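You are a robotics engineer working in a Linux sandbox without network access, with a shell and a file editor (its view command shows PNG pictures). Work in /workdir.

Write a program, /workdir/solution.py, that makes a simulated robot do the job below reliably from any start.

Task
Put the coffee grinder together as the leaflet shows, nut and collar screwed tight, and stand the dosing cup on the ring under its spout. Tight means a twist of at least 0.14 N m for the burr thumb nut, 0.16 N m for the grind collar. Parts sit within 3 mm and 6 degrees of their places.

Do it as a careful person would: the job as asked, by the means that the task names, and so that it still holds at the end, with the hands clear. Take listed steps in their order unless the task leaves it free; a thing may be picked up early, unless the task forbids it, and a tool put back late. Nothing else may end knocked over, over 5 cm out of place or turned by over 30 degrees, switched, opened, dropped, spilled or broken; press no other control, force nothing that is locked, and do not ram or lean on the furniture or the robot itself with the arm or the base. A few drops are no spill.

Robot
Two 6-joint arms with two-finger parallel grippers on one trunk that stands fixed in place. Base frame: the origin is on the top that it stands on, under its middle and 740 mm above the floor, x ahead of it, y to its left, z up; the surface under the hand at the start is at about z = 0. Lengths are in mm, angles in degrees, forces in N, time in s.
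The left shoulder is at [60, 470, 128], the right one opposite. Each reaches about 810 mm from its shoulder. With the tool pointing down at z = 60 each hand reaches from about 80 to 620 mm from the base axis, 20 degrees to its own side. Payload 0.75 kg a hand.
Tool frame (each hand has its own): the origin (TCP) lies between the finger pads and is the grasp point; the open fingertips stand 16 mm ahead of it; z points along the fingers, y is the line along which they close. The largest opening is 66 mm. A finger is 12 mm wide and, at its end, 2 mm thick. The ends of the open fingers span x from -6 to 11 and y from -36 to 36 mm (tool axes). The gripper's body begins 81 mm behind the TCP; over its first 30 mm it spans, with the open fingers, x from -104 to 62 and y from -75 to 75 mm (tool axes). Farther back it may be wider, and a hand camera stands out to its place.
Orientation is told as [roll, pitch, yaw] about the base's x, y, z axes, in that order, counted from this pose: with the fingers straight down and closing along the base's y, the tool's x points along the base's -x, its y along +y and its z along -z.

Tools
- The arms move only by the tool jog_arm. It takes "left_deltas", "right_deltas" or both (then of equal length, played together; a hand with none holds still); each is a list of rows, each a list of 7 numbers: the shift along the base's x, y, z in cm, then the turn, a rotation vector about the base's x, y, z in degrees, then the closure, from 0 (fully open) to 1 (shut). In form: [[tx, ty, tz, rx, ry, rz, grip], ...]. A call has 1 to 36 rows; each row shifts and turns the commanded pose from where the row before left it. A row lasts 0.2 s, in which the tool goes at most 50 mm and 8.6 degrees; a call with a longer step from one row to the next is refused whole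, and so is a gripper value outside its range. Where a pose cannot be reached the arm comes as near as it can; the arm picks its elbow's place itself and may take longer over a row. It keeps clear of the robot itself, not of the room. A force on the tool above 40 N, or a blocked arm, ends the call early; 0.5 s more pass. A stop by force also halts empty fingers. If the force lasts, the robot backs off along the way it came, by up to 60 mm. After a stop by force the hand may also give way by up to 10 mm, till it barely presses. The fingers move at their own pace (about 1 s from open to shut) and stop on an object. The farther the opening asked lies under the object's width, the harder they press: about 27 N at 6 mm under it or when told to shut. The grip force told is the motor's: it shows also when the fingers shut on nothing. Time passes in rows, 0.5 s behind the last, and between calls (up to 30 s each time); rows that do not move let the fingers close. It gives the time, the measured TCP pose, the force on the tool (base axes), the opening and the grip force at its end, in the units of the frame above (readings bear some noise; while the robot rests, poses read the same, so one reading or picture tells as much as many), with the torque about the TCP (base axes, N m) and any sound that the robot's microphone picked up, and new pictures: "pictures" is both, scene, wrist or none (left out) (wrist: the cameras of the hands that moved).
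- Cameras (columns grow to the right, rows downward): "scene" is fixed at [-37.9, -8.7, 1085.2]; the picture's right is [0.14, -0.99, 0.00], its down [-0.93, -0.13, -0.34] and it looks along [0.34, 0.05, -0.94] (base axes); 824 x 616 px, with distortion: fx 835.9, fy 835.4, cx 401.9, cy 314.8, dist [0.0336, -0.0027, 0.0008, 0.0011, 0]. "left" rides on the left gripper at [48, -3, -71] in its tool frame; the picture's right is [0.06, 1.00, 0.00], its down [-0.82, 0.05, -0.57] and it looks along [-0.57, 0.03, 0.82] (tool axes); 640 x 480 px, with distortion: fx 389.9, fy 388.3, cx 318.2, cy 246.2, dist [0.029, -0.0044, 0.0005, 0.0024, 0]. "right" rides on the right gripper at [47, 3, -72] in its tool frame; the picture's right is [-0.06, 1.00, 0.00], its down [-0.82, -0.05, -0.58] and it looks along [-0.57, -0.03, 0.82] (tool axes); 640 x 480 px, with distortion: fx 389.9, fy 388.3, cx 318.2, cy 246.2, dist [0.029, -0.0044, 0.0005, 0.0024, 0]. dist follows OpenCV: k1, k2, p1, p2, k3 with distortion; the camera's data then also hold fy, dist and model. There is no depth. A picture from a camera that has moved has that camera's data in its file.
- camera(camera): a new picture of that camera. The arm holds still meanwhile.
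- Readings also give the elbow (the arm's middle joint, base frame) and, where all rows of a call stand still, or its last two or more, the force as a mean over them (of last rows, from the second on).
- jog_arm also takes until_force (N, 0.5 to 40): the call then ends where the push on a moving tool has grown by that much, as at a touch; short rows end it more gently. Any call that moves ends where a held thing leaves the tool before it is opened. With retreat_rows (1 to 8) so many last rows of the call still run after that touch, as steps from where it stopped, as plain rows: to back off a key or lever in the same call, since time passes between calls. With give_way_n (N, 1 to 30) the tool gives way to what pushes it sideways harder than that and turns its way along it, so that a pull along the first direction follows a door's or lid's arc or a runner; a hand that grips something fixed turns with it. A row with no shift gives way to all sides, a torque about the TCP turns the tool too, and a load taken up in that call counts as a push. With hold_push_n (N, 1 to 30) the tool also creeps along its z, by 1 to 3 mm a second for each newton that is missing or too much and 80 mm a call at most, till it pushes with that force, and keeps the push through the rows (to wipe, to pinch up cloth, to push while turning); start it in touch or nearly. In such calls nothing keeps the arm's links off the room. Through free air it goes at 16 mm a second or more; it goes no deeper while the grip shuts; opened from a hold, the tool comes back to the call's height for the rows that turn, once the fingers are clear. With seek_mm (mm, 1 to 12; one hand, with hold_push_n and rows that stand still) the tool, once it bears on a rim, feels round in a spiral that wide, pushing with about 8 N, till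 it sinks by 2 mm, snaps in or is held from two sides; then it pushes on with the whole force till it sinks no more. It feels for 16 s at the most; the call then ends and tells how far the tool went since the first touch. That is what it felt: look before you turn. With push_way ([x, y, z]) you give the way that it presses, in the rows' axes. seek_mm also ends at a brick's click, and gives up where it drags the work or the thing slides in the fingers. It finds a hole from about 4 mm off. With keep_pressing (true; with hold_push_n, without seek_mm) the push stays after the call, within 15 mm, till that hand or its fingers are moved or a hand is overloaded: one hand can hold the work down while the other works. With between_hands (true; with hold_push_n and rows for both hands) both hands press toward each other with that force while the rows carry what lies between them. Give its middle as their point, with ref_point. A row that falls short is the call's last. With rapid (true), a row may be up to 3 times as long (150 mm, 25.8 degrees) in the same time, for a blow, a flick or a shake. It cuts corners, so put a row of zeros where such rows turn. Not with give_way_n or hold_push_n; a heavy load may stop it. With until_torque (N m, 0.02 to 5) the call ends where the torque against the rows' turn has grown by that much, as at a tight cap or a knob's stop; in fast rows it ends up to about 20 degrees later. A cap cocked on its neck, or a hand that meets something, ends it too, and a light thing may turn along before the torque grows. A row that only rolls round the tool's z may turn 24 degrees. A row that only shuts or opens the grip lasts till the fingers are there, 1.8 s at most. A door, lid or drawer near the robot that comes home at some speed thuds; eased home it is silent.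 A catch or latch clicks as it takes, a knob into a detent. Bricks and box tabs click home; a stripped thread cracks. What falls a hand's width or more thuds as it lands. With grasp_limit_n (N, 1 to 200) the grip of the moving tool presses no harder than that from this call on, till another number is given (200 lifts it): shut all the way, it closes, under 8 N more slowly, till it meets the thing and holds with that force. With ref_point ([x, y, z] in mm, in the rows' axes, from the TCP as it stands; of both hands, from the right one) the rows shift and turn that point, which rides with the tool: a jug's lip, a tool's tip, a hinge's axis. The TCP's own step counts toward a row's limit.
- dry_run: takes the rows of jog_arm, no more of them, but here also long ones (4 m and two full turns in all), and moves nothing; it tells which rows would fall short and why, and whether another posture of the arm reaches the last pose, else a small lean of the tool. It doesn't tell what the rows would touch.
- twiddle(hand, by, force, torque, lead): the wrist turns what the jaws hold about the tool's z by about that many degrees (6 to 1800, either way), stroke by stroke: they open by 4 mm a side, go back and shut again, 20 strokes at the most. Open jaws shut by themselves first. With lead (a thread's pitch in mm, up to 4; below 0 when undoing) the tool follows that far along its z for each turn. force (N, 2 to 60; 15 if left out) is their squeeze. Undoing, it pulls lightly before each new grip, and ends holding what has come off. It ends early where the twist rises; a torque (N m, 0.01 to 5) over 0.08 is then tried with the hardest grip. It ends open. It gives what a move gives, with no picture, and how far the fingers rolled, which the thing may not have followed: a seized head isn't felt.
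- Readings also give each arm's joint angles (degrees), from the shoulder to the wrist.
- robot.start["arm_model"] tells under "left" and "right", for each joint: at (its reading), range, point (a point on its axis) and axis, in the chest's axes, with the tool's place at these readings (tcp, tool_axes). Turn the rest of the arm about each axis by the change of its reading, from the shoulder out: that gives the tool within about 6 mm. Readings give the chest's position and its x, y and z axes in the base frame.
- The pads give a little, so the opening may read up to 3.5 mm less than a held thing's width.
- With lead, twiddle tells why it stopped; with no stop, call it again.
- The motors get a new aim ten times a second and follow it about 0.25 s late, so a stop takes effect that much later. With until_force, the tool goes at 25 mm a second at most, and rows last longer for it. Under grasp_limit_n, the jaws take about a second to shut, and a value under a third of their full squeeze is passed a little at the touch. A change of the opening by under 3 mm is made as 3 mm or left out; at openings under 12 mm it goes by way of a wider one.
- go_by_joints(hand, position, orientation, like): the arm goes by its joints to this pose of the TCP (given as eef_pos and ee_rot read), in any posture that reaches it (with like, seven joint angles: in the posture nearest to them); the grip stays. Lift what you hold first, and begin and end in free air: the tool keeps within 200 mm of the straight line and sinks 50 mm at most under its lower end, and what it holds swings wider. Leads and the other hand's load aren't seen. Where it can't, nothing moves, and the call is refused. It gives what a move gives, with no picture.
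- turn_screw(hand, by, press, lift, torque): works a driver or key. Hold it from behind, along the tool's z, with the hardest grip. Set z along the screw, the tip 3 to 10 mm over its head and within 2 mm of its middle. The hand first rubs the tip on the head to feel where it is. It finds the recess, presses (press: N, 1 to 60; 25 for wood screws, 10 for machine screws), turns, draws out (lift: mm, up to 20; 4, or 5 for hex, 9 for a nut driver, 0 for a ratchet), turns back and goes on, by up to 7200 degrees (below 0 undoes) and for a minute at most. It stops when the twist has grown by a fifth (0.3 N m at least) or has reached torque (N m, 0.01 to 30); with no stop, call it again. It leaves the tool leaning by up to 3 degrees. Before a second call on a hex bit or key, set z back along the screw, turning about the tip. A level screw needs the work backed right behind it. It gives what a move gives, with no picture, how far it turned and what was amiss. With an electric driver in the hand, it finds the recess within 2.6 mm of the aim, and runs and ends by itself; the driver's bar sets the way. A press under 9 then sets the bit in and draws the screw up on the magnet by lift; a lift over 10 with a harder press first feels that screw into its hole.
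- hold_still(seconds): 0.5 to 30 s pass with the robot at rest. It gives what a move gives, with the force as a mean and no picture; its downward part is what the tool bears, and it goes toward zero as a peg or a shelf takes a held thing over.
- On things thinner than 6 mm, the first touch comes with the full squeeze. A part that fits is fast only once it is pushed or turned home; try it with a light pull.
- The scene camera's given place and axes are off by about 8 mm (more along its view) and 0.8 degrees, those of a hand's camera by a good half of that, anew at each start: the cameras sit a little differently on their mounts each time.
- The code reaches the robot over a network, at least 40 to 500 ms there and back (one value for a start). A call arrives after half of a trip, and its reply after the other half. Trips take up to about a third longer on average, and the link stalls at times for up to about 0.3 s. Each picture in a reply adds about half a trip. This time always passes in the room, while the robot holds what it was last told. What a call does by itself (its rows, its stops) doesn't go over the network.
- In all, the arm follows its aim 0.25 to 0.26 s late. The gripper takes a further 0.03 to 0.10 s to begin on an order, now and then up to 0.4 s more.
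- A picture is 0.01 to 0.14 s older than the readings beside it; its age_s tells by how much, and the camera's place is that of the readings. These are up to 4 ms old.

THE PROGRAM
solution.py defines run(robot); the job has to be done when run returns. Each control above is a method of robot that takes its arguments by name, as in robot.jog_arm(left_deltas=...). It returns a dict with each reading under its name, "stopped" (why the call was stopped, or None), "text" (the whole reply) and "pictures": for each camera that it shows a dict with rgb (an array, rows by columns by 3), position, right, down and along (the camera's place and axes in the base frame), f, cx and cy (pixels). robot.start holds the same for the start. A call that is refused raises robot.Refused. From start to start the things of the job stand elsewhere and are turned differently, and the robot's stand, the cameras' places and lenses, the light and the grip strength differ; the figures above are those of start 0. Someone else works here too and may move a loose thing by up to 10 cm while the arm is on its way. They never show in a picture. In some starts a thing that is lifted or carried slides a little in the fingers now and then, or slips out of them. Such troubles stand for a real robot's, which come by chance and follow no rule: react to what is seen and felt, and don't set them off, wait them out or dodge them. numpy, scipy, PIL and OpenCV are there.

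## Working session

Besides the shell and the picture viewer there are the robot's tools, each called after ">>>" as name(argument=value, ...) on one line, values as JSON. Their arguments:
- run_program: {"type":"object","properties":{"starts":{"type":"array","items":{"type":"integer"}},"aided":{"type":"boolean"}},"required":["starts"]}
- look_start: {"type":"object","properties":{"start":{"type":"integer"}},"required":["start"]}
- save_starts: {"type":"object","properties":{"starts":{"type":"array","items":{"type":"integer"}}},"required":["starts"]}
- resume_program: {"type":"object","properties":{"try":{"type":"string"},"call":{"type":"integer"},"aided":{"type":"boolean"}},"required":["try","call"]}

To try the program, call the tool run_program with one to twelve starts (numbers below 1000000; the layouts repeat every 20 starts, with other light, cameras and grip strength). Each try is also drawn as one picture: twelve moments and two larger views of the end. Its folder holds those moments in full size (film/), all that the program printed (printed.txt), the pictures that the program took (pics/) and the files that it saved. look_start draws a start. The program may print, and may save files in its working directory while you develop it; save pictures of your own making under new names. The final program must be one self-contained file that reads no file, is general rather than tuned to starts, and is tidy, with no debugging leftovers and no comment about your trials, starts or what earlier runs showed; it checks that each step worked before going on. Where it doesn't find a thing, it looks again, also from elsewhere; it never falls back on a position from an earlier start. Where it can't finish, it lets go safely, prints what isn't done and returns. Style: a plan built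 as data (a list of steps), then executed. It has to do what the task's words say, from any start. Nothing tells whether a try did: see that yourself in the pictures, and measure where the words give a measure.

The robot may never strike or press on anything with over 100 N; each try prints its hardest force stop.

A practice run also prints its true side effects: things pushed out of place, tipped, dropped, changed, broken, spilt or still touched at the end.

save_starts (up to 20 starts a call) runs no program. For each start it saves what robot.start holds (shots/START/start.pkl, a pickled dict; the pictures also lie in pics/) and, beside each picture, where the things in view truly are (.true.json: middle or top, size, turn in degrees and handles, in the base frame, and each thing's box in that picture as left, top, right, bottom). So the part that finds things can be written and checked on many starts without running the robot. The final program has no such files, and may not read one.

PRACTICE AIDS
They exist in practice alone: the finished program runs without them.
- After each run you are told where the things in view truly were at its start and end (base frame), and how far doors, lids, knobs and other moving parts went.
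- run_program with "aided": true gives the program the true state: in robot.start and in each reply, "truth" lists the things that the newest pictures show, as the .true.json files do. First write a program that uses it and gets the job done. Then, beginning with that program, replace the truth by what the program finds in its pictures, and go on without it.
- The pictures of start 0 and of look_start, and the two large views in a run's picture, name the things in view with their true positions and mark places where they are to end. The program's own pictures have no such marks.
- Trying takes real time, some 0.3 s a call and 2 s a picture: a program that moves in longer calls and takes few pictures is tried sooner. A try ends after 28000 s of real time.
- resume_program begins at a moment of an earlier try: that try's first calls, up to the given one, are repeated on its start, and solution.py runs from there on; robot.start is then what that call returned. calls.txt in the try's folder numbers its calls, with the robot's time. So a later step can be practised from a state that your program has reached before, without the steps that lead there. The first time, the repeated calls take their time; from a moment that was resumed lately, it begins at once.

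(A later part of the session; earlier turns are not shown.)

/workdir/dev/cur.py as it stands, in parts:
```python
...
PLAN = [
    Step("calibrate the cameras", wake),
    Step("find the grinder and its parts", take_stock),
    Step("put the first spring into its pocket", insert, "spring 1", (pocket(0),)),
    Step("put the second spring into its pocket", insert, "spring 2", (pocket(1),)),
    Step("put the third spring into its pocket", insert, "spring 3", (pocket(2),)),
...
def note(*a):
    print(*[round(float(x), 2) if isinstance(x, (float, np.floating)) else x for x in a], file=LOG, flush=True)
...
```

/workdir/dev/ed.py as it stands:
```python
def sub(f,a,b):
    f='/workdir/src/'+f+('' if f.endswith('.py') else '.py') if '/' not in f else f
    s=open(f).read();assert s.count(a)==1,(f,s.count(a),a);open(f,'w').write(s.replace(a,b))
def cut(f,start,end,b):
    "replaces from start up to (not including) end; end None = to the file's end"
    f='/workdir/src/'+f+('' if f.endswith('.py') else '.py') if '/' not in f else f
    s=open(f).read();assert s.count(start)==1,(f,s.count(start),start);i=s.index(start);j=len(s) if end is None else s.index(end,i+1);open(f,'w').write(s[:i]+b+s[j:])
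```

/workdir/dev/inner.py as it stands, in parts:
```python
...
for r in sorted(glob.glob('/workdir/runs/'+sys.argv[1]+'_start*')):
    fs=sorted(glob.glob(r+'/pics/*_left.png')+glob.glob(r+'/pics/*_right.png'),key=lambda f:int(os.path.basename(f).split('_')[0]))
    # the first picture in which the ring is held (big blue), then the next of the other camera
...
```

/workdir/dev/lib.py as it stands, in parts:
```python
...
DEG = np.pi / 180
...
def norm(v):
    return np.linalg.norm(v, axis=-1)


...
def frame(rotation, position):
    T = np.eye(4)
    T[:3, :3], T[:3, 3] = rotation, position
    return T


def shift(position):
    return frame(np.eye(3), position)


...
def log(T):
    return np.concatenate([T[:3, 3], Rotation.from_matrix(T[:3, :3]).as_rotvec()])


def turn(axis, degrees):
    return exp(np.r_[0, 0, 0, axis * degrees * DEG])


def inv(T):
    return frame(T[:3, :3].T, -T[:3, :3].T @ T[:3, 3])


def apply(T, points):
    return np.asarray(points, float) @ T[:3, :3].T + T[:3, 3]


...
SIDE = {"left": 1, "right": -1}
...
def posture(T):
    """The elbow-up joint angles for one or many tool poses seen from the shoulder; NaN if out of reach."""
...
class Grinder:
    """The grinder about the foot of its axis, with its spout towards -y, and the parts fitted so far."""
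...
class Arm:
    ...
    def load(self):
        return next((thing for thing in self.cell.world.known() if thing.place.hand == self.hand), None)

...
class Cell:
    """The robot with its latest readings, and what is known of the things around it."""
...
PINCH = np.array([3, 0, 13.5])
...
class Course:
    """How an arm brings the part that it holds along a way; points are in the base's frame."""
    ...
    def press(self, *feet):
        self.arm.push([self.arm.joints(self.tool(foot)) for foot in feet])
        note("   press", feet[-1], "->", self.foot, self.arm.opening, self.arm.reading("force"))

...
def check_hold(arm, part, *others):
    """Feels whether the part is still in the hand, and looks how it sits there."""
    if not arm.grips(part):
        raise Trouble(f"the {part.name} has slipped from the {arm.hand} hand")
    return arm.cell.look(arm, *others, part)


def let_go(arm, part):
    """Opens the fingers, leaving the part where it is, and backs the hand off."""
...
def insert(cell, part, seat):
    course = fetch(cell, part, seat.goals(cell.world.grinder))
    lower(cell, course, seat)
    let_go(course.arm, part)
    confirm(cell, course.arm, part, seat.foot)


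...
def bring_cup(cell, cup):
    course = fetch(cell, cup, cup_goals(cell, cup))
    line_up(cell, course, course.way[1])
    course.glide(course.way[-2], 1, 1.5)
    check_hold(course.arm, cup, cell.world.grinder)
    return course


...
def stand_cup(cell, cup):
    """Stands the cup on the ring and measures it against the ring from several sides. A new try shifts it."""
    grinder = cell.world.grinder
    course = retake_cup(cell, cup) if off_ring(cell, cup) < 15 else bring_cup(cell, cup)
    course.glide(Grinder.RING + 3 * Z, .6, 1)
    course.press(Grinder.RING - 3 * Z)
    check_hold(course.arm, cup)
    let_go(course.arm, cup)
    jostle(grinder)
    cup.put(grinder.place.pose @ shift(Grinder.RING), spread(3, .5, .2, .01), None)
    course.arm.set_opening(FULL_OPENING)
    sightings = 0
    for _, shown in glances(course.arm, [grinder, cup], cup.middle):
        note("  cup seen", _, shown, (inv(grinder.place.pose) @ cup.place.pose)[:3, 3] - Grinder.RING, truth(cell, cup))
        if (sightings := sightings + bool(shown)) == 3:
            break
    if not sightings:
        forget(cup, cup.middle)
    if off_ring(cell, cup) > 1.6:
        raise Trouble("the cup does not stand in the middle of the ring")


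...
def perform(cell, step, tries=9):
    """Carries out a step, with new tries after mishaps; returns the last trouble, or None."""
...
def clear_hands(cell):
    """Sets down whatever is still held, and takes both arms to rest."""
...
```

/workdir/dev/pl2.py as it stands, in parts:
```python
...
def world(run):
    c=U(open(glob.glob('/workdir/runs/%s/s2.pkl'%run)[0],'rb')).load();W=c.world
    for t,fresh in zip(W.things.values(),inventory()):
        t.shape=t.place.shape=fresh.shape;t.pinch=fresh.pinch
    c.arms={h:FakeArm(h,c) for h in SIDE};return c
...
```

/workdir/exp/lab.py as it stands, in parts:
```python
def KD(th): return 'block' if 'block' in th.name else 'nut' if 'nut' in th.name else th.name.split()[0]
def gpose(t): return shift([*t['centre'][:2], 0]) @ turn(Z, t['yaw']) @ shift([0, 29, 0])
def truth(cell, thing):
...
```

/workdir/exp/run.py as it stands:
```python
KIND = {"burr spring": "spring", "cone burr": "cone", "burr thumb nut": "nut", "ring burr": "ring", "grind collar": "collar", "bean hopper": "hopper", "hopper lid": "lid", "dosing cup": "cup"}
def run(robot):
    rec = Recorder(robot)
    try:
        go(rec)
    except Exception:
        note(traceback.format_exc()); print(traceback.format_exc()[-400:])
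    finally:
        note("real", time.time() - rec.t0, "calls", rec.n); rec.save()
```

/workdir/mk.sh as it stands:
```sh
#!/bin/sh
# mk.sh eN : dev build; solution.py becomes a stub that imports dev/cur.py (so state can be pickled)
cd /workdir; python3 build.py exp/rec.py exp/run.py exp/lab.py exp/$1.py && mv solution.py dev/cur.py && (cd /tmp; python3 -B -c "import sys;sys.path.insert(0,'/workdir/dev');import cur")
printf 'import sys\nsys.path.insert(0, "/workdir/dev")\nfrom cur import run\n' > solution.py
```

>>> run_program(starts=[20,21,22,24,25,27,29,33,34,35,36,37], aided=true)

```text
start 20: the program ran to its end; ended at 555 s after 251 calls; force stops 0; side effects: none; picture: runs/044_start20/film.png
truly, at the start (base frame, mm): coffee grinder middle [281.0, -39.0, 85.0], turned -88.0 degrees; burr spring middle [383.0, 88.0, 13.0], turned 110.0 degrees; burr spring middle [274.0, 100.0, 13.0], turned 157.0 degrees; burr spring middle [310.0, 175.0, 13.0], turned 147.0 degrees; cone burr middle [140.0, 113.0, 17.0], turned 33.0 degrees; ring burr middle [229.0, 424.0, 15.0], turned -87.0 degrees; bean hopper middle [499.0, -72.0, 34.0], turned 159.0 degrees; hopper lid middle [399.0, -363.0, 14.0], turned 127.0 degrees; dosing cup middle [483.0, -216.0, 29.0], turned 134.0 degrees; burr thumb nut middle [245.0, 135.0, 8.0], turned -128.0 degrees; grind collar middle [274.0, -246.0, 26.0], turned -84.0 degrees; spring block middle [370.0, 225.0, 8.0], turned -90.0 degrees; grinder leaflet middle [567.0, 273.0, 133.0], turned -100.0 degrees
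truly, at the end (base frame, mm): coffee grinder middle [281.0, -39.0, 85.0], turned -88.0 degrees; burr spring middle [383.0, 88.0, 13.0], turned 110.0 degrees; burr spring middle [274.0, 100.0, 13.0], turned 157.0 degrees; burr spring middle [310.0, 175.0, 13.0], turned 147.0 degrees; cone burr middle [140.0, 113.0, 17.0], turned 33.0 degrees; ring burr middle [229.0, 424.0, 15.0], turned -87.0 degrees; bean hopper middle [499.0, -72.0, 34.0], turned 159.0 degrees; hopper lid middle [399.0, -363.0, 14.0], turned 127.0 degrees; dosing cup middle [217.0, -41.0, 39.0], turned 89.0 degrees; burr thumb nut middle [245.0, 135.0, 8.0], turned -128.0 degrees; grind collar middle [274.0, -246.0, 26.0], turned -84.0 degrees; spring block middle [370.0, 225.0, 8.0], turned -90.0 degrees; grinder leaflet middle [567.0, 273.0, 133.0], turned -100.0 degrees
done

start 21: the program ran to its end; ended at 425 s after 220 calls; force stops 0; side effects: none; picture: runs/044_start21/film.png
truly, at the start (base frame, mm): coffee grinder middle [305.0, -6.0, 85.0], turned -28.0 degrees; burr spring middle [272.0, 194.0, 13.0], turned -6.0 degrees; burr spring middle [136.0, 216.0, 13.0], turned 62.0 degrees; cone burr middle [161.0, 25.0, 17.0], turned -107.0 degrees; ring burr middle [52.0, 301.0, 15.0], turned 162.0 degrees; bean hopper middle [313.0, -330.0, 34.0], turned 167.0 degrees; hopper lid middle [258.0, -241.0, 14.0], turned -22.0 degrees; dosing cup middle [130.0, -288.0, 29.0], turned -30.0 degrees; burr thumb nut middle [384.0, 170.0, 8.0], turned 177.0 degrees; grind collar middle [498.0, -146.0, 26.0], turned -133.0 degrees; grinder leaflet middle [551.0, 272.0, 133.0], turned -86.0 degrees; spring block middle [320.0, 225.0, 8.0], turned -90.0 degrees
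truly, at the end (base frame, mm): coffee grinder middle [305.0, -6.0, 85.0], turned -28.0 degrees; burr spring middle [272.0, 194.0, 13.0], turned -6.0 degrees; burr spring middle [136.0, 216.0, 13.0], turned 62.0 degrees; cone burr middle [161.0, 25.0, 17.0], turned -107.0 degrees; ring burr middle [52.0, 301.0, 15.0], turned 162.0 degrees; bean hopper middle [313.0, -330.0, 34.0], turned 167.0 degrees; hopper lid middle [258.0, -241.0, 14.0], turned -22.0 degrees; dosing cup middle [274.0, -63.0, 39.0], turned -41.0 degrees; burr thumb nut middle [384.0, 170.0, 8.0], turned 177.0 degrees; grind collar middle [498.0, -146.0, 26.0], turned -133.0 degrees; spring block middle [320.0, 225.0, 8.0], turned -90.0 degrees; grinder leaflet middle [551.0, 272.0, 133.0], turned -86.0 degrees
done

start 22: the program ran to its end; ended at 260 s after 132 calls; force stops 0; side effects: none; picture: runs/044_start22/film.png
truly, at the start (base frame, mm): coffee grinder middle [280.0, 3.0, 85.0], turned -84.0 degrees; burr spring middle [400.0, 246.0, 13.0], turned -124.0 degrees; burr spring middle [247.0, 252.0, 13.0], turned -135.0 degrees; burr spring middle [483.0, -44.0, 13.0], turned 105.0 degrees; cone burr middle [382.0, 175.0, 17.0], turned 143.0 degrees; ring burr middle [224.0, 177.0, 15.0], turned 127.0 degrees; bean hopper middle [180.0, -170.0, 34.0], turned 78.0 degrees; hopper lid middle [41.0, -290.0, 14.0], turned -1.0 degrees; dosing cup middle [78.0, -93.0, 29.0], turned -10.0 degrees; burr thumb nut middle [278.0, 465.0, 8.0], turned 140.0 degrees; grind collar middle [285.0, -370.0, 26.0], turned -22.0 degrees; spring block middle [320.0, 225.0, 8.0], turned -90.0 degrees; grinder leaflet middle [547.0, 327.0, 133.0], turned -91.0 degrees
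truly, at the end (base frame, mm): coffee grinder middle [280.0, 3.0, 85.0], turned -84.0 degrees; burr spring middle [400.0, 246.0, 13.0], turned -124.0 degrees; burr spring middle [247.0, 252.0, 13.0], turned -135.0 degrees; burr spring middle [483.0, -44.0, 13.0], turned 105.0 degrees; cone burr middle [382.0, 175.0, 17.0], turned 143.0 degrees; ring burr middle [224.0, 177.0, 15.0], turned 127.0 degrees; bean hopper middle [180.0, -170.0, 34.0], turned 78.0 degrees; hopper lid middle [41.0, -290.0, 14.0], turned -1.0 degrees; dosing cup middle [216.0, -5.0, 39.0], turned -84.0 degrees; burr thumb nut middle [278.0, 465.0, 8.0], turned 140.0 degrees; grind collar middle [285.0, -370.0, 26.0], turned -22.0 degrees; spring block middle [320.0, 225.0, 8.0], turned -90.0 degrees; grinder leaflet middle [547.0, 327.0, 133.0], turned -91.0 degrees
done

start 24: the program ran to its end; ended at 460 s after 241 calls; force stops 0; side effects: none; picture: runs/044_start24/film.png
truly, at the start (base frame, mm): coffee grinder middle [201.0, 65.0, 85.0], turned 179.0 degrees; burr spring middle [-5.0, 256.0, 13.0], turned -105.0 degrees; burr spring middle [61.0, 224.0, 13.0], turned 119.0 degrees; burr spring middle [157.0, 210.0, 13.0], turned 74.0 degrees; cone burr middle [213.0, -146.0, 17.0], turned 89.0 degrees; ring burr middle [224.0, 423.0, 15.0], turned 59.0 degrees; bean hopper middle [284.0, -333.0, 34.0], turned 44.0 degrees; hopper lid middle [115.0, -217.0, 14.0], turned -100.0 degrees; dosing cup middle [123.0, -122.0, 29.0], turned 113.0 degrees; burr thumb nut middle [181.0, 354.0, 8.0], turned -63.0 degrees; grind collar middle [385.0, -203.0, 26.0], turned 163.0 degrees; grinder leaflet middle [494.0, 249.0, 133.0], turned -84.0 degrees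; spring block middle [270.0, 275.0, 8.0], turned -90.0 degrees
truly, at the end (base frame, mm): coffee grinder middle [201.0, 65.0, 85.0], turned 179.0 degrees; burr spring middle [61.0, 224.0, 13.0], turned 119.0 degrees; burr spring middle [157.0, 210.0, 13.0], turned 74.0 degrees; cone burr middle [213.0, -146.0, 17.0], turned 89.0 degrees; ring burr middle [224.0, 423.0, 15.0], turned 59.0 degrees; bean hopper middle [284.0, -333.0, 34.0], turned 44.0 degrees; hopper lid middle [115.0, -217.0, 14.0], turned -100.0 degrees; dosing cup middle [203.0, 129.0, 39.0], turned 113.0 degrees; burr thumb nut middle [181.0, 354.0, 8.0], turned -63.0 degrees; grind collar middle [385.0, -203.0, 26.0], turned 163.0 degrees; spring block middle [270.0, 275.0, 8.0], turned -90.0 degrees; grinder leaflet middle [494.0, 249.0, 133.0], turned -84.0 degrees
done

start 25: the program ran to its end; ended at 391 s after 216 calls; force stops 0; side effects: none; picture: runs/044_start25/film.png
truly, at the start (base frame, mm): coffee grinder middle [307.0, 47.0, 85.0], turned -89.0 degrees; burr spring middle [470.0, 117.0, 13.0], turned 57.0 degrees; burr spring middle [501.0, 138.0, 13.0], turned 99.0 degrees; burr spring middle [344.0, 175.0, 13.0], turned -84.0 degrees; cone burr middle [291.0, 498.0, 17.0], turned 132.0 degrees; ring burr middle [393.0, 450.0, 15.0], turned -32.0 degrees; bean hopper middle [443.0, -147.0, 34.0], turned -16.0 degrees; hopper lid middle [433.0, -255.0, 14.0], turned 11.0 degrees; dosing cup middle [259.0, -266.0, 29.0], turned -135.0 degrees; burr thumb nut middle [480.0, 325.0, 8.0], turned -12.0 degrees; grind collar middle [484.0, -3.0, 26.0], turned -61.0 degrees; spring block middle [420.0, 275.0, 8.0], turned -90.0 degrees; grinder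 leaflet middle [632.0, 393.0, 133.0], turned -88.0 degrees
truly, at the end (base frame, mm): coffee grinder middle [307.0, 47.0, 85.0], turned -89.0 degrees; burr spring middle [470.0, 117.0, 13.0], turned 57.0 degrees; burr spring middle [501.0, 138.0, 13.0], turned 99.0 degrees; cone burr middle [291.0, 498.0, 17.0], turned 132.0 degrees; ring burr middle [393.0, 450.0, 15.0], turned -32.0 degrees; bean hopper middle [443.0, -147.0, 34.0], turned -16.0 degrees; hopper lid middle [433.0, -255.0, 14.0], turned 11.0 degrees; dosing cup middle [243.0, 46.0, 39.0], turned -174.0 degrees; burr thumb nut middle [480.0, 325.0, 8.0], turned -12.0 degrees; grind collar middle [484.0, -3.0, 26.0], turned -61.0 degrees; spring block middle [420.0, 275.0, 8.0], turned -90.0 degrees
done

start 27: the program ran to its end; ended at 319 s after 153 calls; force stops 0; side effects: none; picture: runs/044_start27/film.png
truly, at the start (base frame, mm): coffee grinder middle [236.0, 122.0, 85.0], turned -83.0 degrees; burr spring middle [351.0, 1.0, 13.0], turned 18.0 degrees; burr spring middle [263.0, 412.0, 13.0], turned -123.0 degrees; burr spring middle [74.0, 186.0, 13.0], turned 146.0 degrees; cone burr middle [403.0, 187.0, 17.0], turned -166.0 degrees; ring burr middle [255.0, 509.0, 15.0], turned 93.0 degrees; bean hopper middle [296.0, -283.0, 34.0], turned -1.0 degrees; hopper lid middle [390.0, -142.0, 14.0], turned 74.0 degrees; dosing cup middle [459.0, 21.0, 29.0], turned 126.0 degrees; grind collar middle [274.0, -130.0, 26.0], turned -81.0 degrees; spring block middle [320.0, 325.0, 8.0], turned -90.0 degrees; grinder leaflet middle [555.0, 370.0, 133.0], turned -91.0 degrees
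truly, at the end (base frame, mm): coffee grinder middle [236.0, 122.0, 85.0], turned -83.0 degrees; burr spring middle [263.0, 412.0, 13.0], turned -123.0 degrees; burr spring middle [74.0, 186.0, 13.0], turned 146.0 degrees; ring burr middle [255.0, 509.0, 15.0], turned 93.0 degrees; bean hopper middle [296.0, -283.0, 34.0], turned -1.0 degrees; hopper lid middle [390.0, -142.0, 14.0], turned 74.0 degrees; dosing cup middle [171.0, 113.0, 39.0], turned 171.0 degrees; burr thumb nut middle [232.0, 294.0, 8.0], turned 71.0 degrees; grind collar middle [274.0, -130.0, 26.0], turned -81.0 degrees; spring block middle [320.0, 325.0, 8.0], turned -90.0 degrees; grinder leaflet middle [555.0, 370.0, 133.0], turned -91.0 degrees
done

start 29: the program ran to its end; ended at 461 s after 254 calls; force stops 0; side effects: none; picture: runs/044_start29/film.png
truly, at the start (base frame, mm): coffee grinder middle [235.0, -11.0, 85.0], turned 95.0 degrees; burr spring middle [112.0, 265.0, 13.0], turned 3.0 degrees; burr spring middle [265.0, 232.0, 13.0], turned 158.0 degrees; burr spring middle [189.0, 134.0, 13.0], turned 52.0 degrees; cone burr middle [331.0, 399.0, 17.0], turned 170.0 degrees; ring burr middle [238.0, 317.0, 15.0], turned 59.0 degrees; bean hopper middle [233.0, -412.0, 34.0], turned 39.0 degrees; hopper lid middle [171.0, -186.0, 14.0], turned 61.0 degrees; dosing cup middle [-2.0, -136.0, 29.0], turned -59.0 degrees; burr thumb nut middle [243.0, 142.0, 8.0], turned 48.0 degrees; grind collar middle [318.0, -165.0, 26.0], turned -167.0 degrees; spring block middle [320.0, 225.0, 8.0], turned -90.0 degrees; grinder leaflet middle [517.0, 329.0, 133.0], turned -94.0 degrees
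truly, at the end (base frame, mm): coffee grinder middle [235.0, -11.0, 85.0], turned 95.0 degrees; burr spring middle [112.0, 265.0, 13.0], turned 3.0 degrees; cone burr middle [331.0, 399.0, 17.0], turned 170.0 degrees; ring burr middle [238.0, 317.0, 15.0], turned 59.0 degrees; bean hopper middle [233.0, -412.0, 34.0], turned 39.0 degrees; hopper lid middle [171.0, -186.0, 14.0], turned 61.0 degrees; dosing cup middle [299.0, -4.0, 39.0], turned 5.0 degrees; grind collar middle [318.0, -165.0, 26.0], turned -167.0 degrees; spring block middle [320.0, 225.0, 8.0], turned -90.0 degrees; grinder leaflet middle [517.0, 329.0, 133.0], turned -94.0 degrees
done

start 33: the program ran to its end; ended at 272 s after 142 calls; force stops 0; side effects: none; picture: runs/044_start33/film.png
truly, at the start (base frame, mm): coffee grinder middle [502.0, -21.0, 85.0], turned 72.0 degrees; burr spring middle [326.0, 189.0, 13.0], turned -24.0 degrees; burr spring middle [236.0, 234.0, 13.0], turned -171.0 degrees; burr spring middle [254.0, 299.0, 13.0], turned -171.0 degrees; cone burr middle [434.0, 367.0, 17.0], turned 132.0 degrees; ring burr middle [266.0, 133.0, 15.0], turned 13.0 degrees; bean hopper middle [453.0, -193.0, 34.0], turned -118.0 degrees; hopper lid middle [423.0, -311.0, 14.0], turned -2.0 degrees; dosing cup middle [279.0, -88.0, 29.0], turned 111.0 degrees; burr thumb nut middle [352.0, 4.0, 8.0], turned 164.0 degrees; grind collar middle [197.0, -239.0, 26.0], turned -62.0 degrees; spring block middle [420.0, 225.0, 8.0], turned -90.0 degrees; grinder leaflet middle [650.0, 307.0, 133.0], turned -94.0 degrees
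truly, at the end (base frame, mm): coffee grinder middle [502.0, -21.0, 85.0], turned 72.0 degrees; burr spring middle [326.0, 189.0, 13.0], turned -24.0 degrees; burr spring middle [236.0, 234.0, 13.0], turned -171.0 degrees; burr spring middle [254.0, 299.0, 13.0], turned -171.0 degrees; cone burr middle [434.0, 367.0, 17.0], turned 132.0 degrees; ring burr middle [266.0, 133.0, 15.0], turned 13.0 degrees; bean hopper middle [453.0, -193.0, 34.0], turned -118.0 degrees; hopper lid middle [423.0, -311.0, 14.0], turned -2.0 degrees; dosing cup middle [564.0, -40.0, 39.0], turned -111.0 degrees; burr thumb nut middle [352.0, 4.0, 8.0], turned 164.0 degrees; grind collar middle [197.0, -239.0, 26.0], turned -62.0 degrees; spring block middle [420.0, 225.0, 8.0], turned -90.0 degrees
done

start 34: the program ran to its end; ended at 426 s after 188 calls; force stops 0; side effects: none; picture: runs/044_start34/film.png
truly, at the start (base frame, mm): coffee grinder middle [488.0, -73.0, 85.0], turned 130.0 degrees; burr spring middle [293.0, 129.0, 13.0], turned -112.0 degrees; burr spring middle [501.0, 285.0, 13.0], turned -179.0 degrees; burr spring middle [350.0, 194.0, 13.0], turned 152.0 degrees; cone burr middle [511.0, 359.0, 17.0], turned 179.0 degrees; ring burr middle [132.0, 289.0, 15.0], turned 175.0 degrees; bean hopper middle [485.0, -375.0, 34.0], turned -147.0 degrees; hopper lid middle [537.0, -248.0, 14.0], turned -136.0 degrees; dosing cup middle [130.0, -211.0, 29.0], turned 93.0 degrees; burr thumb nut middle [259.0, 50.0, 8.0], turned -161.0 degrees; grind collar middle [197.0, -90.0, 26.0], turned -165.0 degrees; spring block middle [420.0, 225.0, 8.0], turned -90.0 degrees
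truly, at the end (base frame, mm): coffee grinder middle [488.0, -73.0, 85.0], turned 130.0 degrees; burr spring middle [293.0, 129.0, 13.0], turned -112.0 degrees; burr spring middle [350.0, 194.0, 13.0], turned 152.0 degrees; cone burr middle [511.0, 359.0, 17.0], turned 179.0 degrees; ring burr middle [132.0, 289.0, 15.0], turned 175.0 degrees; bean hopper middle [485.0, -375.0, 34.0], turned -147.0 degrees; hopper lid middle [537.0, -248.0, 14.0], turned -136.0 degrees; dosing cup middle [539.0, -33.0, 39.0], turned 79.0 degrees; burr thumb nut middle [259.0, 50.0, 8.0], turned -161.0 degrees; grind collar middle [197.0, -90.0, 26.0], turned -165.0 degrees; spring block middle [420.0, 225.0, 8.0], turned -90.0 degrees
done

start 35: the program ran to its end; ended at 512 s after 286 calls; force stops 0; side effects: none; picture: runs/044_start35/film.png
truly, at the start (base frame, mm): coffee grinder middle [241.0, -151.0, 85.0], turned -75.0 degrees; burr spring middle [314.0, 224.0, 13.0], turned -35.0 degrees; burr spring middle [342.0, 125.0, 13.0], turned 92.0 degrees; burr spring middle [357.0, 284.0, 13.0], turned -156.0 degrees; cone burr middle [170.0, 169.0, 17.0], turned 113.0 degrees; ring burr middle [458.0, 37.0, 15.0], turned -68.0 degrees; bean hopper middle [462.0, -235.0, 34.0], turned 96.0 degrees; hopper lid middle [230.0, -304.0, 14.0], turned -173.0 degrees; dosing cup middle [427.0, -135.0, 29.0], turned -180.0 degrees; burr thumb nut middle [351.0, 1.0, 8.0], turned 79.0 degrees; grind collar middle [335.0, -365.0, 26.0], turned -19.0 degrees; grinder leaflet middle [579.0, 310.0, 133.0], turned -91.0 degrees; spring block middle [420.0, 175.0, 8.0], turned -90.0 degrees
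truly, at the end (base frame, mm): coffee grinder middle [241.0, -151.0, 85.0], turned -75.0 degrees; burr spring middle [314.0, 224.0, 13.0], turned -35.0 degrees; burr spring middle [342.0, 125.0, 13.0], turned 92.0 degrees; burr spring middle [357.0, 284.0, 13.0], turned -156.0 degrees; cone burr middle [170.0, 169.0, 17.0], turned 113.0 degrees; ring burr middle [458.0, 37.0, 15.0], turned -68.0 degrees; bean hopper middle [462.0, -235.0, 34.0], turned 96.0 degrees; hopper lid middle [230.0, -304.0, 14.0], turned -173.0 degrees; dosing cup middle [179.0, -166.0, 39.0], turned 70.0 degrees; burr thumb nut middle [351.0, 1.0, 8.0], turned 79.0 degrees; grind collar middle [335.0, -365.0, 26.0], turned -19.0 degrees; grinder leaflet middle [579.0, 310.0, 133.0], turned -91.0 degrees; spring block middle [420.0, 175.0, 8.0], turned -90.0 degrees
the cup does not stand in the middle of the ring

start 36: the program ran to its end; ended at 312 s after 174 calls; force stops 0; side effects: none; picture: runs/044_start36/film.png
truly, at the start (base frame, mm): coffee grinder middle [219.0, 111.0, 85.0], turned -18.0 degrees; burr spring middle [400.0, -85.0, 13.0], turned 1.0 degrees; burr spring middle [385.0, 198.0, 13.0], turned -22.0 degrees; burr spring middle [493.0, 114.0, 13.0], turned -2.0 degrees; cone burr middle [243.0, -110.0, 17.0], turned -8.0 degrees; ring burr middle [394.0, 362.0, 15.0], turned 177.0 degrees; bean hopper middle [120.0, -278.0, 34.0], turned -48.0 degrees; hopper lid middle [633.0, -78.0, 14.0], turned 100.0 degrees; dosing cup middle [419.0, -151.0, 29.0], turned 102.0 degrees; burr thumb nut middle [453.0, 14.0, 8.0], turned 44.0 degrees; grind collar middle [395.0, -283.0, 26.0], turned 30.0 degrees; spring block middle [420.0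, 225.0, 8.0], turned -90.0 degrees
truly, at the end (base frame, mm): coffee grinder middle [219.0, 111.0, 85.0], turned -18.0 degrees; burr spring middle [400.0, -85.0, 13.0], turned 1.0 degrees; burr spring middle [385.0, 198.0, 13.0], turned -22.0 degrees; burr spring middle [493.0, 114.0, 13.0], turned -2.0 degrees; cone burr middle [243.0, -110.0, 17.0], turned -8.0 degrees; ring burr middle [394.0, 362.0, 15.0], turned 177.0 degrees; bean hopper middle [120.0, -278.0, 34.0], turned -48.0 degrees; hopper lid middle [633.0, -78.0, 14.0], turned 100.0 degrees; dosing cup middle [199.0, 48.0, 39.0], turned 136.0 degrees; burr thumb nut middle [453.0, 14.0, 8.0], turned 44.0 degrees; grind collar middle [395.0, -283.0, 26.0], turned 30.0 degrees; spring block middle [420.0, 225.0, 8.0], turned -90.0 degrees; grinder leaflet middle [584.0, 385.0, 133.0], turned -97.0 degrees
done

start 37: the program ran to its end; ended at 321 s after 151 calls; force stops 0; side effects: none; picture: runs/044_start37/film.png
truly, at the start (base frame, mm): coffee grinder middle [433.0, -40.0, 85.0], turned 12.0 degrees; burr spring middle [356.0, 222.0, 13.0], turned 0.0 degrees; burr spring middle [466.0, 166.0, 13.0], turned -117.0 degrees; burr spring middle [264.0, 103.0, 13.0], turned 127.0 degrees; cone burr middle [388.0, 332.0, 17.0], turned 73.0 degrees; ring burr middle [252.0, 418.0, 15.0], turned 48.0 degrees; bean hopper middle [366.0, -218.0, 34.0], turned -133.0 degrees; hopper lid middle [253.0, -57.0, 14.0], turned 5.0 degrees; dosing cup middle [603.0, -169.0, 29.0], turned -115.0 degrees; burr thumb nut middle [311.0, 198.0, 8.0], turned 145.0 degrees; grind collar middle [373.0, -345.0, 26.0], turned -94.0 degrees; spring block middle [420.0, 225.0,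 8.0], turned -90.0 degrees; grinder leaflet middle [619.0, 361.0, 133.0], turned -82.0 degrees
truly, at the end (base frame, mm): coffee grinder middle [433.0, -40.0, 85.0], turned 12.0 degrees; burr spring middle [356.0, 222.0, 13.0], turned 0.0 degrees; burr spring middle [466.0, 166.0, 13.0], turned -117.0 degrees; burr spring middle [264.0, 103.0, 13.0], turned 127.0 degrees; cone burr middle [388.0, 332.0, 17.0], turned 73.0 degrees; ring burr middle [252.0, 418.0, 15.0], turned 48.0 degrees; bean hopper middle [366.0, -218.0, 34.0], turned -133.0 degrees; hopper lid middle [253.0, -57.0, 14.0], turned 5.0 degrees; dosing cup middle [447.0, -103.0, 39.0], turned -48.0 degrees; burr thumb nut middle [311.0, 198.0, 8.0], turned 145.0 degrees; grind collar middle [373.0, -345.0, 26.0], turned -94.0 degrees; spring block middle [420.0, 225.0, 8.0], turned -90.0 degrees
done
```

```bash
cd /workdir && sed -i 's/shift(\[0, 29, 0\])/shift([0, 28, 0])/' exp/lab.py; for s in 35 20 21 24 29; do echo "## $s"; grep -E "cup seen|retaken|staged|TROUBLE" runs/044_start$s/log.txt | sed 's/ est .*//;s/T: inG//;s/the cup does not stand.*/off/' | awk '/TROUBLE/{print p; print $0; p=""; next} /retaken|staged/{print; next} {p=$0} END{print p}' ; done
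```

```text
## 35
  staged [3.2  1.42 0.  ]
  cup seen True True [2.75 1.73 0.39]  true [  2.6 -92.8  39. ]
TROUBLE off
  retaken 52.4  true [  2.6 -92.8  39. ]
  cup seen True True [-2.74  1.14  0.36]  true [ -2.5 -92.5  39. ]
TROUBLE off
  retaken 52.0  true [ -1.6 -92.8  39. ]
  cup seen True True [-0.45  2.01  0.31]  true [ -0.3 -92.1  39. ]
TROUBLE off
  retaken 52.0  true [ -1.3 -91.8  40. ]
  cup seen True True [-2.75  0.51  0.32]  true [ -2.8 -93.5  39. ]
TROUBLE off
  retaken 51.9  true [ -1.8 -93.7  39. ]
  cup seen True True [-1.58  2.31  0.27]  true [ -1.3 -91.8  39. ]
TROUBLE off
  retaken 51.9  true [ -0.3 -92.1  39. ]
  cup seen True True [1.74 0.87 0.22]  true [  1.3 -93.5  39. ]
TROUBLE off
  retaken 52.0  true [  2.3 -93.8  39. ]
  cup seen True True [-2.12 -0.04  0.28]  true [ -2.1 -94.7  39. ]
TROUBLE off
  retaken 52.0  true [ -3.  -94.4  39. ]
  cup seen True True [-2.57  1.95  0.24]  true [ -2.5 -92.5  39. ]
TROUBLE off
  retaken 52.0  true [ -2.5 -92.5  39. ]
  cup seen True True [-1.7   1.93  0.33]  true [ -1.6 -92.8  39. ]
TROUBLE off

## 20

TROUBLE things have been moved near the cup 
  staged [-1.28  3.26  0.  ]
  cup seen True True [-2.58  4.35  0.3 ]  true [ -2.1 -89.   39. ]
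TROUBLE off
  retaken 52.4  true [ -1.1 -89.   39. ]
  cup seen True True [-0.02  0.8   0.24]  true [ -0.2 -93.   39. ]
## 21

TROUBLE the cup is not where it was 
  staged [ 3.14 -1.54  0.  ]
  cup seen True True [3.96 1.46 0.33]  true [  4.3 -92.4  39. ]
TROUBLE off
  retaken 53.0  true [  3.4 -92.9  39. ]
  cup seen True True [-0.12  2.21  0.22]  true [ -0.2 -92.5  39. ]
TROUBLE off
  retaken 52.8  true [ -1.6 -92.1  39. ]
  cup seen True True [-1.89 -0.26  0.12]  true [ -0.6 -93.9  39. ]
TROUBLE off
  retaken 52.5  true [ -2.  -93.5  39. ]
  cup seen True True [-1.87  1.98  0.33]  true [ -1.6 -92.1  39. ]
TROUBLE off
  retaken 52.5  true [ -1.6 -92.1  39. ]
  cup seen True True [-0.35  0.2   0.18]  true [ -0.6 -93.9  39. ]
## 24
  staged [ 1.42 -3.2   0.  ]
  cup seen True True [ 1.   -2.23  0.5 ]  true [  0.2 -96.   39. ]
TROUBLE off
  retaken 52.3  true [  0.2 -96.   39. ]
  cup seen True True [-1.19  2.7   0.46]  true [ -1.9 -92.   39. ]
TROUBLE off
  retaken 51.9  true [ -1.9 -91.   39. ]
  cup seen True True [-1.51  1.71  0.61]  true [ -1.9 -93.   39. ]
TROUBLE off
  retaken 51.9  true [ -1.9 -93.   39. ]
  cup seen True True [-1.63  2.37  0.33]  true [ -1.9 -92.   39. ]
TROUBLE off
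  retaken 51.9  true [ -1.9 -92.   39. ]
  cup seen True True [-0.2   0.98  0.3 ]  true [ -0.9 -93.   39. ]
## 29
  staged [-0.62 -3.44  0.  ]
  cup seen True True [-1.83 -3.67 -0.24]  true [ -0.9 -97.2  39. ]
TROUBLE off
  retaken 52.2  true [ -0.  -98.3  39. ]
  cup seen True True [ 3.39  0.04 -0.33]  true [  4.3 -94.6  39. ]
TROUBLE off
  retaken 51.8  true [  3.3 -94.5  39. ]
  cup seen True True [-1.76 -1.02 -0.12]  true [ -0.8 -95.2  39. ]
TROUBLE off
  retaken 51.8  true [  1.2 -95.4  41. ]
  cup seen True True [ 3.24 -1.96 -0.16]  true [  4.2 -95.6  39. ]
TROUBLE off
  retaken 51.8  true [  4.2 -95.6  39. ]
  cup seen True True [-1.55  0.43 -0.21]  true [ -0.6 -93.2  39. ]
TROUBLE off
  retaken 51.8  true [  1.3 -94.4  39. ]
  cup seen True True [ 2.75  0.73 -0.18]  true [  3.4 -93.5  39. ]
TROUBLE off
  retaken 51.8  true [  2.4 -93.5  39. ]
  cup seen True True [-0.09 -1.92 -0.22]  true [  1.1 -96.4  39. ]
TROUBLE off
  retaken 51.8  true [  0.2 -95.3  39. ]
  cup seen True True [-0.31  0.32  0.03]  true [  1.4 -93.4  39. ]
```

```bash
cd /workdir && cat > dev/cuptrace.py <<'E'
import sys,pickle,numpy as np
sys.path.insert(0,'/workdir/dev')
from lib import *
np.set_printoptions(precision=1,suppress=True,linewidth=200)
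f=open('/workdir/runs/%s/log.pkl'%sys.argv[1],'rb');start=pickle.load(f);L=[]
while True:
    try:L.append(pickle.load(f))
    except EOFError:break
idx=[i for i,e in enumerate(L) if 'grasp_limit_n' in e['kw']]
for i in idx[int(sys.argv[2]):int(sys.argv[3])]:
    h='left' if 'left_deltas' in L[i]['kw'] else 'right'
    def T(e):
        r=e['r'];R=Rotation.from_euler('xyz',r[h+'_ee_rot'],degrees=True).as_matrix()*(-1,1,-1);return frame(R,r[h+'_eef_pos'])
    T0=T(L[i]);foot=apply(inv(T0),apply(T0,PINCH)-42*Z);print('--',h,T0[:3,3],T0[:3,2])
    for e in L[i-1:i+16]:
        if h+'_eef_pos' not in e['r']: continue
        rows=np.array(e['kw'].get(h+'_deltas',[[0]*7]))
        q=posture(shift(-np.array([60,470*SIDE[h],127.9]))@T(e))/DEG;q0=posture(shift(-np.array([60,470*SIDE[h],127.9]))@T0)/DEG
        print(e['n'],'foot',apply(T(e),foot)-apply(T0,foot),'cmd',rows[:,:3].sum(0)*10,'dq',np.array2string(q-q0,precision=2),'w',e['r'][h+'_width'],'F',np.array(e['r'][h+'_force']),'PIC' if e['r']['pictures'] else '')
        if e['r'][h+'_width']>58 and e['n']>L[i]['n']:break
E
python3 dev/cuptrace.py 044_start35 1 5;python3 dev/cuptrace.py 044_start29 1 4
```

```text
-- right [ 174.8 -164.7   65.6] [ 0.3  0.2 -0.9]
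113 foot [0.1 0.3 0.3] cmd [ 2.6  1.7 -9.1] dq [-0.01  0.02 -0.09  0.04  0.06 -0.05] w 61.0 F [-0.2  2.2  4.8] 
114 foot [0. 0. 0.] cmd [0. 0. 0.] dq [0. 0. 0. 0. 0. 0.] w 52.4 F [-1.8  2.   7.5] 
115 foot [-4.3  1.4  1. ] cmd [-4.3  7.2 10.3] dq [ 0.8   0.04 -0.35  0.23  0.63  0.49] w 52.4 F [ 0.7 -4.5 -4.8] 
116 foot [-3.   1.   1.4] cmd [ 2.8 -0.1  0.7] dq [ 0.5   0.03 -0.46  0.43  0.75 -0.07] w 52.4 F [-2.1 -3.5 -5.4] 
117 foot [-2.   2.8  2.1] cmd [ 0.4  1.1 -4.5] dq [ 0.28  0.19 -0.8   0.68  0.7  -0.69] w 52.4 F [-1.5 -8.1 -1.2] 
118 foot [-1.5  5.9 -0.5] cmd [-3.1 -4.3 -9. ] dq [ 0.75  0.6  -0.36 -1.   -0.55  1.99] w 52.2 F [-0.4  2.6 11.2] 
119 foot [-1.5  6.  -0.6] cmd [0. 0. 0.] dq [ 0.7   0.57 -0.3  -0.94 -0.69  1.91] w 52.0 F [-0.6  3.8 12. ] PIC
120 foot [-1.7  6.1 -0.6] cmd [2.1 5.5 9.3] dq [ 0.76  0.59 -0.33 -0.98 -0.63  2.08] w 52.0 F [ 0.7 -1.6 -3.3] 
121 foot [-2.   6.5 -0.3] cmd [0. 0. 0.] dq [ 0.77  0.55 -0.36 -0.88 -0.66  1.99] w 61.0 F [ 0.2 -1.5 -2.2] 
-- right [ 174.3 -160.4   64.6] [ 0.3  0.2 -0.9]
134 foot [-0.8  0.6  0.5] cmd [ 3.9  1.4 -9.4] dq [ 0.2  -0.05 -0.03 -0.1   0.04  0.33] w 61.0 F [-0.3  2.5  3.9] 
135 foot [0. 0. 0.] cmd [0. 0. 0.] dq [0. 0. 0. 0. 0. 0.] w 52.0 F [-1.7 -3.5  6.6] 
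136 foot [-1.1 -3.8  2.4] cmd [-0.4 -3.4 10.2] dq [-0.02 -0.9   0.4   0.5   0.56 -0.72] w 52.0 F [ 1.1  9.7 -2.3] 
137 foot [ 0.3 -3.6  0.5] cmd [ 2.1  4.6 -4.2] dq [-0.36 -0.35  0.13  0.69  0.53 -1.01] w 52.0 F [-2.5 -7.7 -0.7] 
138 foot [-0.8 -3.2  2.3] cmd [-1.7  1.7  9.3] dq [-0.35 -0.48 -0.23  1.36  1.06 -1.56] w 52.0 F [ 0.5 -1.2 -9. ] 
139 foot [-0.1 -0.3 -0.5] cmd [ -1.1  -5.7 -18.4] dq [ 0.04 -0.51  0.89 -0.68 -1.09  0.75] w 52.0 F [-2.3  2.3 12.2] 
140 foot [-0.  -0.2 -0.6] cmd [0. 0. 0.] dq [ 0.09 -0.5   0.93 -0.86 -1.17  0.96] w 52.0 F [-1.4  2.5 12.3] PIC
141 foot [ 0.2 -0.4 -0.6] cmd [1.6 4.5 9. ] dq [ 0.06 -0.51  0.94 -0.88 -1.14  1.04] w 52.0 F [ 0.7 -1.2 -2.7] 
142 foot [ 0.  -0.3 -0.5] cmd [0. 0. 0.] dq [ 0.05 -0.55  0.97 -0.83 -1.19  1.08] w 61.0 F [-0.3  3.  -1.2] 
-- right [ 173.9 -160.3   65.5] [ 0.3  0.2 -0.9]
158 foot [-0.5 -0.4 -0.8] cmd [0.1 0.6 9.3] dq [-0.05  0.09  0.03  0.23 -0.04 -0.19] w 61.0 F [-0.1 -1.3 -6.2] 
159 foot [0. 0. 0.] cmd [0. 0. 0.] dq [0. 0. 0. 0. 0. 0.] w 52.0 F [ 1.5  0.1 -0.1] 
160 foot [-2.3  0.2  3.4] cmd [-3.  -2.4  2. ] dq [ 0.53 -0.62 -0.04  0.02  0.57  0.19] w 52.0 F [ 2.4  4.2 -4.6] 
161 foot [-2.  -0.2  3.7] cmd [ 1.5 -2.3 -1.5] dq [ 0.43 -0.74  0.02  0.09  0.55 -0.06] w 52.0 F [ 0.5  8.6 -1.5] 
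162 foot [-2.  -1.1  4. ] cmd [ 0.1 -1.  -0.1] dq [ 0.4  -0.93  0.17  0.12  0.58 -0.13] w 52.0 F [ 0.8  8.4 -1.3] 
163 foot [-1.6  0.2 -0.8] cmd [ -1.   -0.2 -15.2] dq [ 0.43 -0.19  0.53 -0.68 -0.58  0.83] w 52.0 F [-1.9  0.9 12.3] 
164 foot [-1.5  0.2 -0.9] cmd [0. 0. 0.] dq [ 0.48 -0.19  0.6  -0.87 -0.65  1.04] w 52.0 F [-1.7  0.  11. ] PIC
165 foot [-1.8  0.9 -0.6] cmd [0.6 3.6 8.7] dq [ 0.65 -0.22  0.63 -1.17 -0.72  1.52] w 52.0 F [ 1.5 -0.2 -1.6] 
166 foot [-2.9  1.2 -0.5] cmd [0. 0. 0.] dq [ 0.66 -0.24  0.56 -0.71 -0.74  0.68] w 61.0 F [-0.1  2.   1.2] 
-- right [ 171.8 -160.8   63.5] [ 0.3  0.2 -0.9]
181 foot [ 0.2 -0.4  0.1] cmd [ 1.8 -0.  -0.6] dq [ 0.05 -0.06  0.08 -0.21  0.04  0.4 ] w 61.0 F [-2.6 -8.2  0.1] 
182 foot [0. 0. 0.] cmd [0. 0. 0.] dq [0. 0. 0. 0. 0. 0.] w 51.9 F [-2.2 -8.   0.7] 
183 foot [-0.3 -4.2  2.2] cmd [-0.7 -8.   5.9] dq [-0.18 -1.02  0.6   0.43  0.32 -0.71] w 51.9 F [ 1.2  8.9 -2.9] 
184 foot [ 0.  -2.5  2.4] cmd [ 1.1  5.5 -3.9] dq [-0.37 -0.73  0.15  0.9   0.37 -1.29] w 51.9 F [-1.3 -7.3 -2.7] 
185 foot [ 1.3  0.2 -0.2] cmd [-2.5 -4.1 -9.6] dq [-0.14 -0.32  0.62 -0.74 -0.95  0.44] w 52.0 F [-1.2  1.1 14.7] 
186 foot [ 1.4  0.3 -0.3] cmd [0. 0. 0.] dq [-0.09 -0.33  0.68 -0.93 -1.02  0.65] w 52.0 F [-0.8  2.4 14.1] PIC
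187 foot [ 1.7  0.8 -0.1] cmd [2.3 4.9 9.3] dq [-0.05 -0.36  0.74 -1.22 -1.16  1.01] w 52.0 F [ 0.5 -3.6 -1.7] 
188 foot [1.8 1.4 0. ] cmd [0. 0. 0.] dq [-0.08 -0.29  0.64 -1.16 -1.19  1.02] w 61.0 F [0.2 0.4 1.1] 
-- right [303.7  -4.1  63. ] [-0.3  0.1 -1. ]
107 foot [ 0.1 -0.1  0.3] cmd [ 1.2 -0.8 -1.3] dq [ 0.05  0.03 -0.13 -0.13  0.13  0.08] w 61.1 F [1.9 1.5 3.1] 
108 foot [0. 0. 0.] cmd [0. 0. 0.] dq [0. 0. 0. 0. 0. 0.] w 52.2 F [1.6 0.5 6.5] 
109 foot [-4.7 -0.   0.2] cmd [-5.1  2.5 22.9] dq [ 0.41 -0.11  0.21  0.03  0.28  0.56] w 52.2 F [ 7.7 10.5 -1.3] 
110 foot [-4.5  0.5  2.7] cmd [  2.4   1.1 -15.6] dq [ 0.39 -0.01 -0.45  0.1   0.88  0.6 ] w 52.2 F [ -8.5 -13.9  -2.8] 
111 foot [-3.8  2.   2.7] cmd [0.7 0.9 0.5] dq [ 0.41  0.42 -1.24  0.09  1.22  0.73] w 52.2 F [-10.7 -15.5  -2.9] 
112 foot [-4.6  3.7 -1.4] cmd [ -0.2  -2.6 -10. ] dq [ 0.09  0.4  -0.22  1.16  0.01 -0.48] w 52.2 F [ 7.  10.4 11.3] 
113 foot [-4.6  3.7 -1.4] cmd [0. 0. 0.] dq [ 0.09  0.4  -0.22  1.16  0.01 -0.48] w 51.8 F [2.4 5.1 8.1] PIC
114 foot [-4.6  4.  -1.3] cmd [ 0.   3.7 14.1] dq [ 0.09  0.36 -0.16  1.21 -0.1  -0.49] w 51.8 F [7.5 9.8 2.4] 
115 foot [-4.3  4.8 -1.4] cmd [0. 0. 0.] dq [ 0.13  0.42 -0.27  1.17 -0.2  -0.44] w 61.1 F [6.5 9.7 1.7] 
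-- right [299.5  -1.1  60.8] [-0.3  0.1 -0.9]
128 foot [0.2 0.7 1. ] cmd [ -2.9   0.1 -18.5] dq [-0.04  0.09 -0.33  0.13  0.2   0.03] w 61.1 F [ 6.4 10.   3. ] 
129 foot [0. 0. 0.] cmd [0. 0. 0.] dq [0. 0. 0. 0. 0. 0.] w 51.8 F [2.  3.7 0.1] 
130 foot [-1.4 -4.2  0.1] cmd [ 2.2 -4.8 13.2] dq [-0.11 -0.48  0.91 -0.06  0.16 -0.23] w 51.8 F [10.  16.6 -1.7] 
131 foot [ 0.4 -3.1  3.5] cmd [  1.    1.2 -14.6] dq [-0.17 -0.26 -0.18 -0.14  0.9   0.17] w 51.8 F [-10.9 -14.5  -3.5] 
132 foot [ 0.  -2.4 -0.8] cmd [ -1.5  -1.7 -10.3] dq [-0.44 -0.17  0.63  0.61 -0.04 -0.67] w 51.8 F [ 7.6  9.7 13.2] 
133 foot [ 0.  -2.4 -0.8] cmd [0. 0. 0.] dq [-0.44 -0.17  0.63  0.61 -0.04 -0.67] w 51.8 F [ 7.6 10.1 12.8] PIC
134 foot [ 0.5 -3.9  0.3] cmd [ 0.3  2.8 14.7] dq [-0.47 -0.23  0.49  0.37  0.38 -0.62] w 51.8 F [-1.7 -1.9 -1.2] 
135 foot [ 0.5 -3.7  0.6] cmd [0. 0. 0.] dq [-0.46 -0.2   0.38  0.37  0.45 -0.59] w 61.1 F [-0.3 -0.1 -0.8] 
-- right [300.6  -3.5  63.7] [-0.3  0.1 -0.9]
149 foot [-0.5 -1.  -2.5] cmd [2.9 0.9 4.9] dq [ 0.03  0.04  0.41 -0.08 -0.26 -0.11] w 61.1 F [-2.6 -3.4 -0.8] 
150 foot [0. 0. 0.] cmd [0. 0. 0.] dq [0. 0. 0. 0. 0. 0.] w 51.8 F [-6.3 -7.7 -2.5] 
151 foot [-0.3  1.3  6. ] cmd [-2.1  2.5  6.5] dq [ 0.1  -0.03 -1.11 -0.    1.05  0.46] w 51.8 F [ -7.1 -11.1  -3.6] 
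152 foot [-1.5  0.7 -0.5] cmd [ -1.7  -2.6 -15.9] dq [ 0.19  0.    0.09  0.   -0.12  0.33] w 51.8 F [-0.2  0.   1.4] 
153 foot [-1.2  1.1  1.9] cmd [2.6 1.4 5.4] dq [ 0.17  0.24 -0.79  0.01  0.69  0.34] w 51.8 F [ -9.5 -14.2  -2.8] 
154 foot [-0.9  2.6 -2.4] cmd [ 1.4 -0.6 -8. ] dq [-0.03  0.75 -0.78  0.58  0.19  0.35] w 51.8 F [1.4 2.5 4.8] 
155 foot [-1.1  2.6 -2.5] cmd [0. 0. 0.] dq [-0.01  0.72 -0.71  0.58  0.15  0.35] w 51.8 F [1.7 1.3 4.2] PIC
156 foot [-0.9  2.4 -1.9] cmd [-0.5  1.5 11.1] dq [-0.01  0.81 -1.    0.52  0.46  0.32] w 51.8 F [ 2.6  2.7 -0.2] 
157 foot [-0.1  3.4 -2.3] cmd [0. 0. 0.] dq [-0.05  0.75 -0.83  0.58  0.02  0.35] w 61.1 F [4.2 4.6 0.4] 
```

```bash
cd /workdir && python3 - <<'E'
import sys; sys.path.insert(0,'dev')
from ed import *
sub('70_skills','''    course.glide(Grinder.RING + 3 * Z, .6, 1)
    course.press(Grinder.RING - 3 * Z)
    check_hold(course.arm, cup)
    let_go(course.arm, cup)
    jostle''','''    course.glide(Grinder.RING + 1.2 * Z, .45, .9)
    note("  settled", course.foot - Grinder.RING)
    let_go(course.arm, cup)
    jostle''')
sub('70_skills','''    check_hold(course.arm, cup, cell.world.grinder)
    return course
''','''    check_hold(course.arm, cup, cell.world.grinder)
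    return course
''')
E
cat > exp/cup.py <<'E'
# cup step only; the first set-down is put 3.5 mm off on purpose
def go(rec):
    cell = Cell(rec)
    for step in PLAN[:2]: perform(cell, step)
    first, glide = [True], Course.glide
    a = np.random.default_rng(int(abs(rec.start['left_eef_pos'][0] * 10))).uniform(0, 360)
    off = turn(Z, a)[:3, 0] * 3.5
    def g(s, foot, *k):
        hit = first[0] and norm(foot - Grinder.RING - 1.2 * Z) < .01
        if hit: first[0] = False; note("  staged", off)
        glide(s, foot + off * hit, *k)
    Course.glide = g
    print(perform(cell, PLAN[-1]) or "done")
    clear_hands(cell)
E
./mk.sh cup; grep -E "DISTURBED|backing|FORGET|FOUND" runs/044_start20/log.txt | head -20; ls runs/044_start20/pics | grep png | tr '\n' ' ' | sed 's/_left.png/L/g;s/_right.png/R/g'
```

```text
  FOUND spring 3 [384.02  88.34  12.94] [-0.  0.  1.] T: inG true [-123.4   77.4   13. ] est [-123.3   78.4   12.6] tilt 0 yaw 110.0
DISTURBED cup 160 call 113
   backing ring burr 0.78
   backing collar 0.76
   backing lid 0.73
   backing spring block 0.8
   backing hopper 0.65
   backing cup 0.02
  FORGET cup [ 485.2  -216.67   28.79]
   backing thumb nut 0.78
   backing cone burr 0.79
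   backing spring 1 0.69
   backing spring 2 0.69
   backing spring 3 0.5
  FORGET spring 3 [383.54  88.76  12.91]
  FOUND cup [ 407.34 -179.89   28.92] [-0.    0.01  1.  ] T: inG true [144.3  91.   29. ] est [145.7  90.7  27.9] tilt 0 yaw 124.0
  FOUND spring 3 [383.37  88.68  12.9 ] [-0.  0.  1.] T: inG true [-123.4   77.4   13. ] est [-123.7   77.9   12.2] tilt 0 yaw 110.0
000L 000R 000_scene.png 006L 009L 011R 014R 017L 020L 023L 026L 028L 031L 033L 037L 039L 043R 046R 048R 051R 054R 057R 059R 063R 065R 070L 072L 075L 078L 080L 083L 085L 088L 090L 094R 096R 099R 101R 104R 106R 108R 111R 113R 117L 119L 122L 124L 126L 129L 132R 135R 137R 139R 142R 144R 148L 151L 153L 155L 157L 160L 162L 164L 167L 170R 172R 175R 177R 179R 181R 184R 186R 188R 192R 194R 196R 198R 201R 203R 206L 208L 211L 214R 216R 218R 222L 224L 226L 229R 231R 234R 237R 239R 242R 244R 246R 249L 253R 256R 260R 266R 269R 271R 284R 289R 292R 294R 
```

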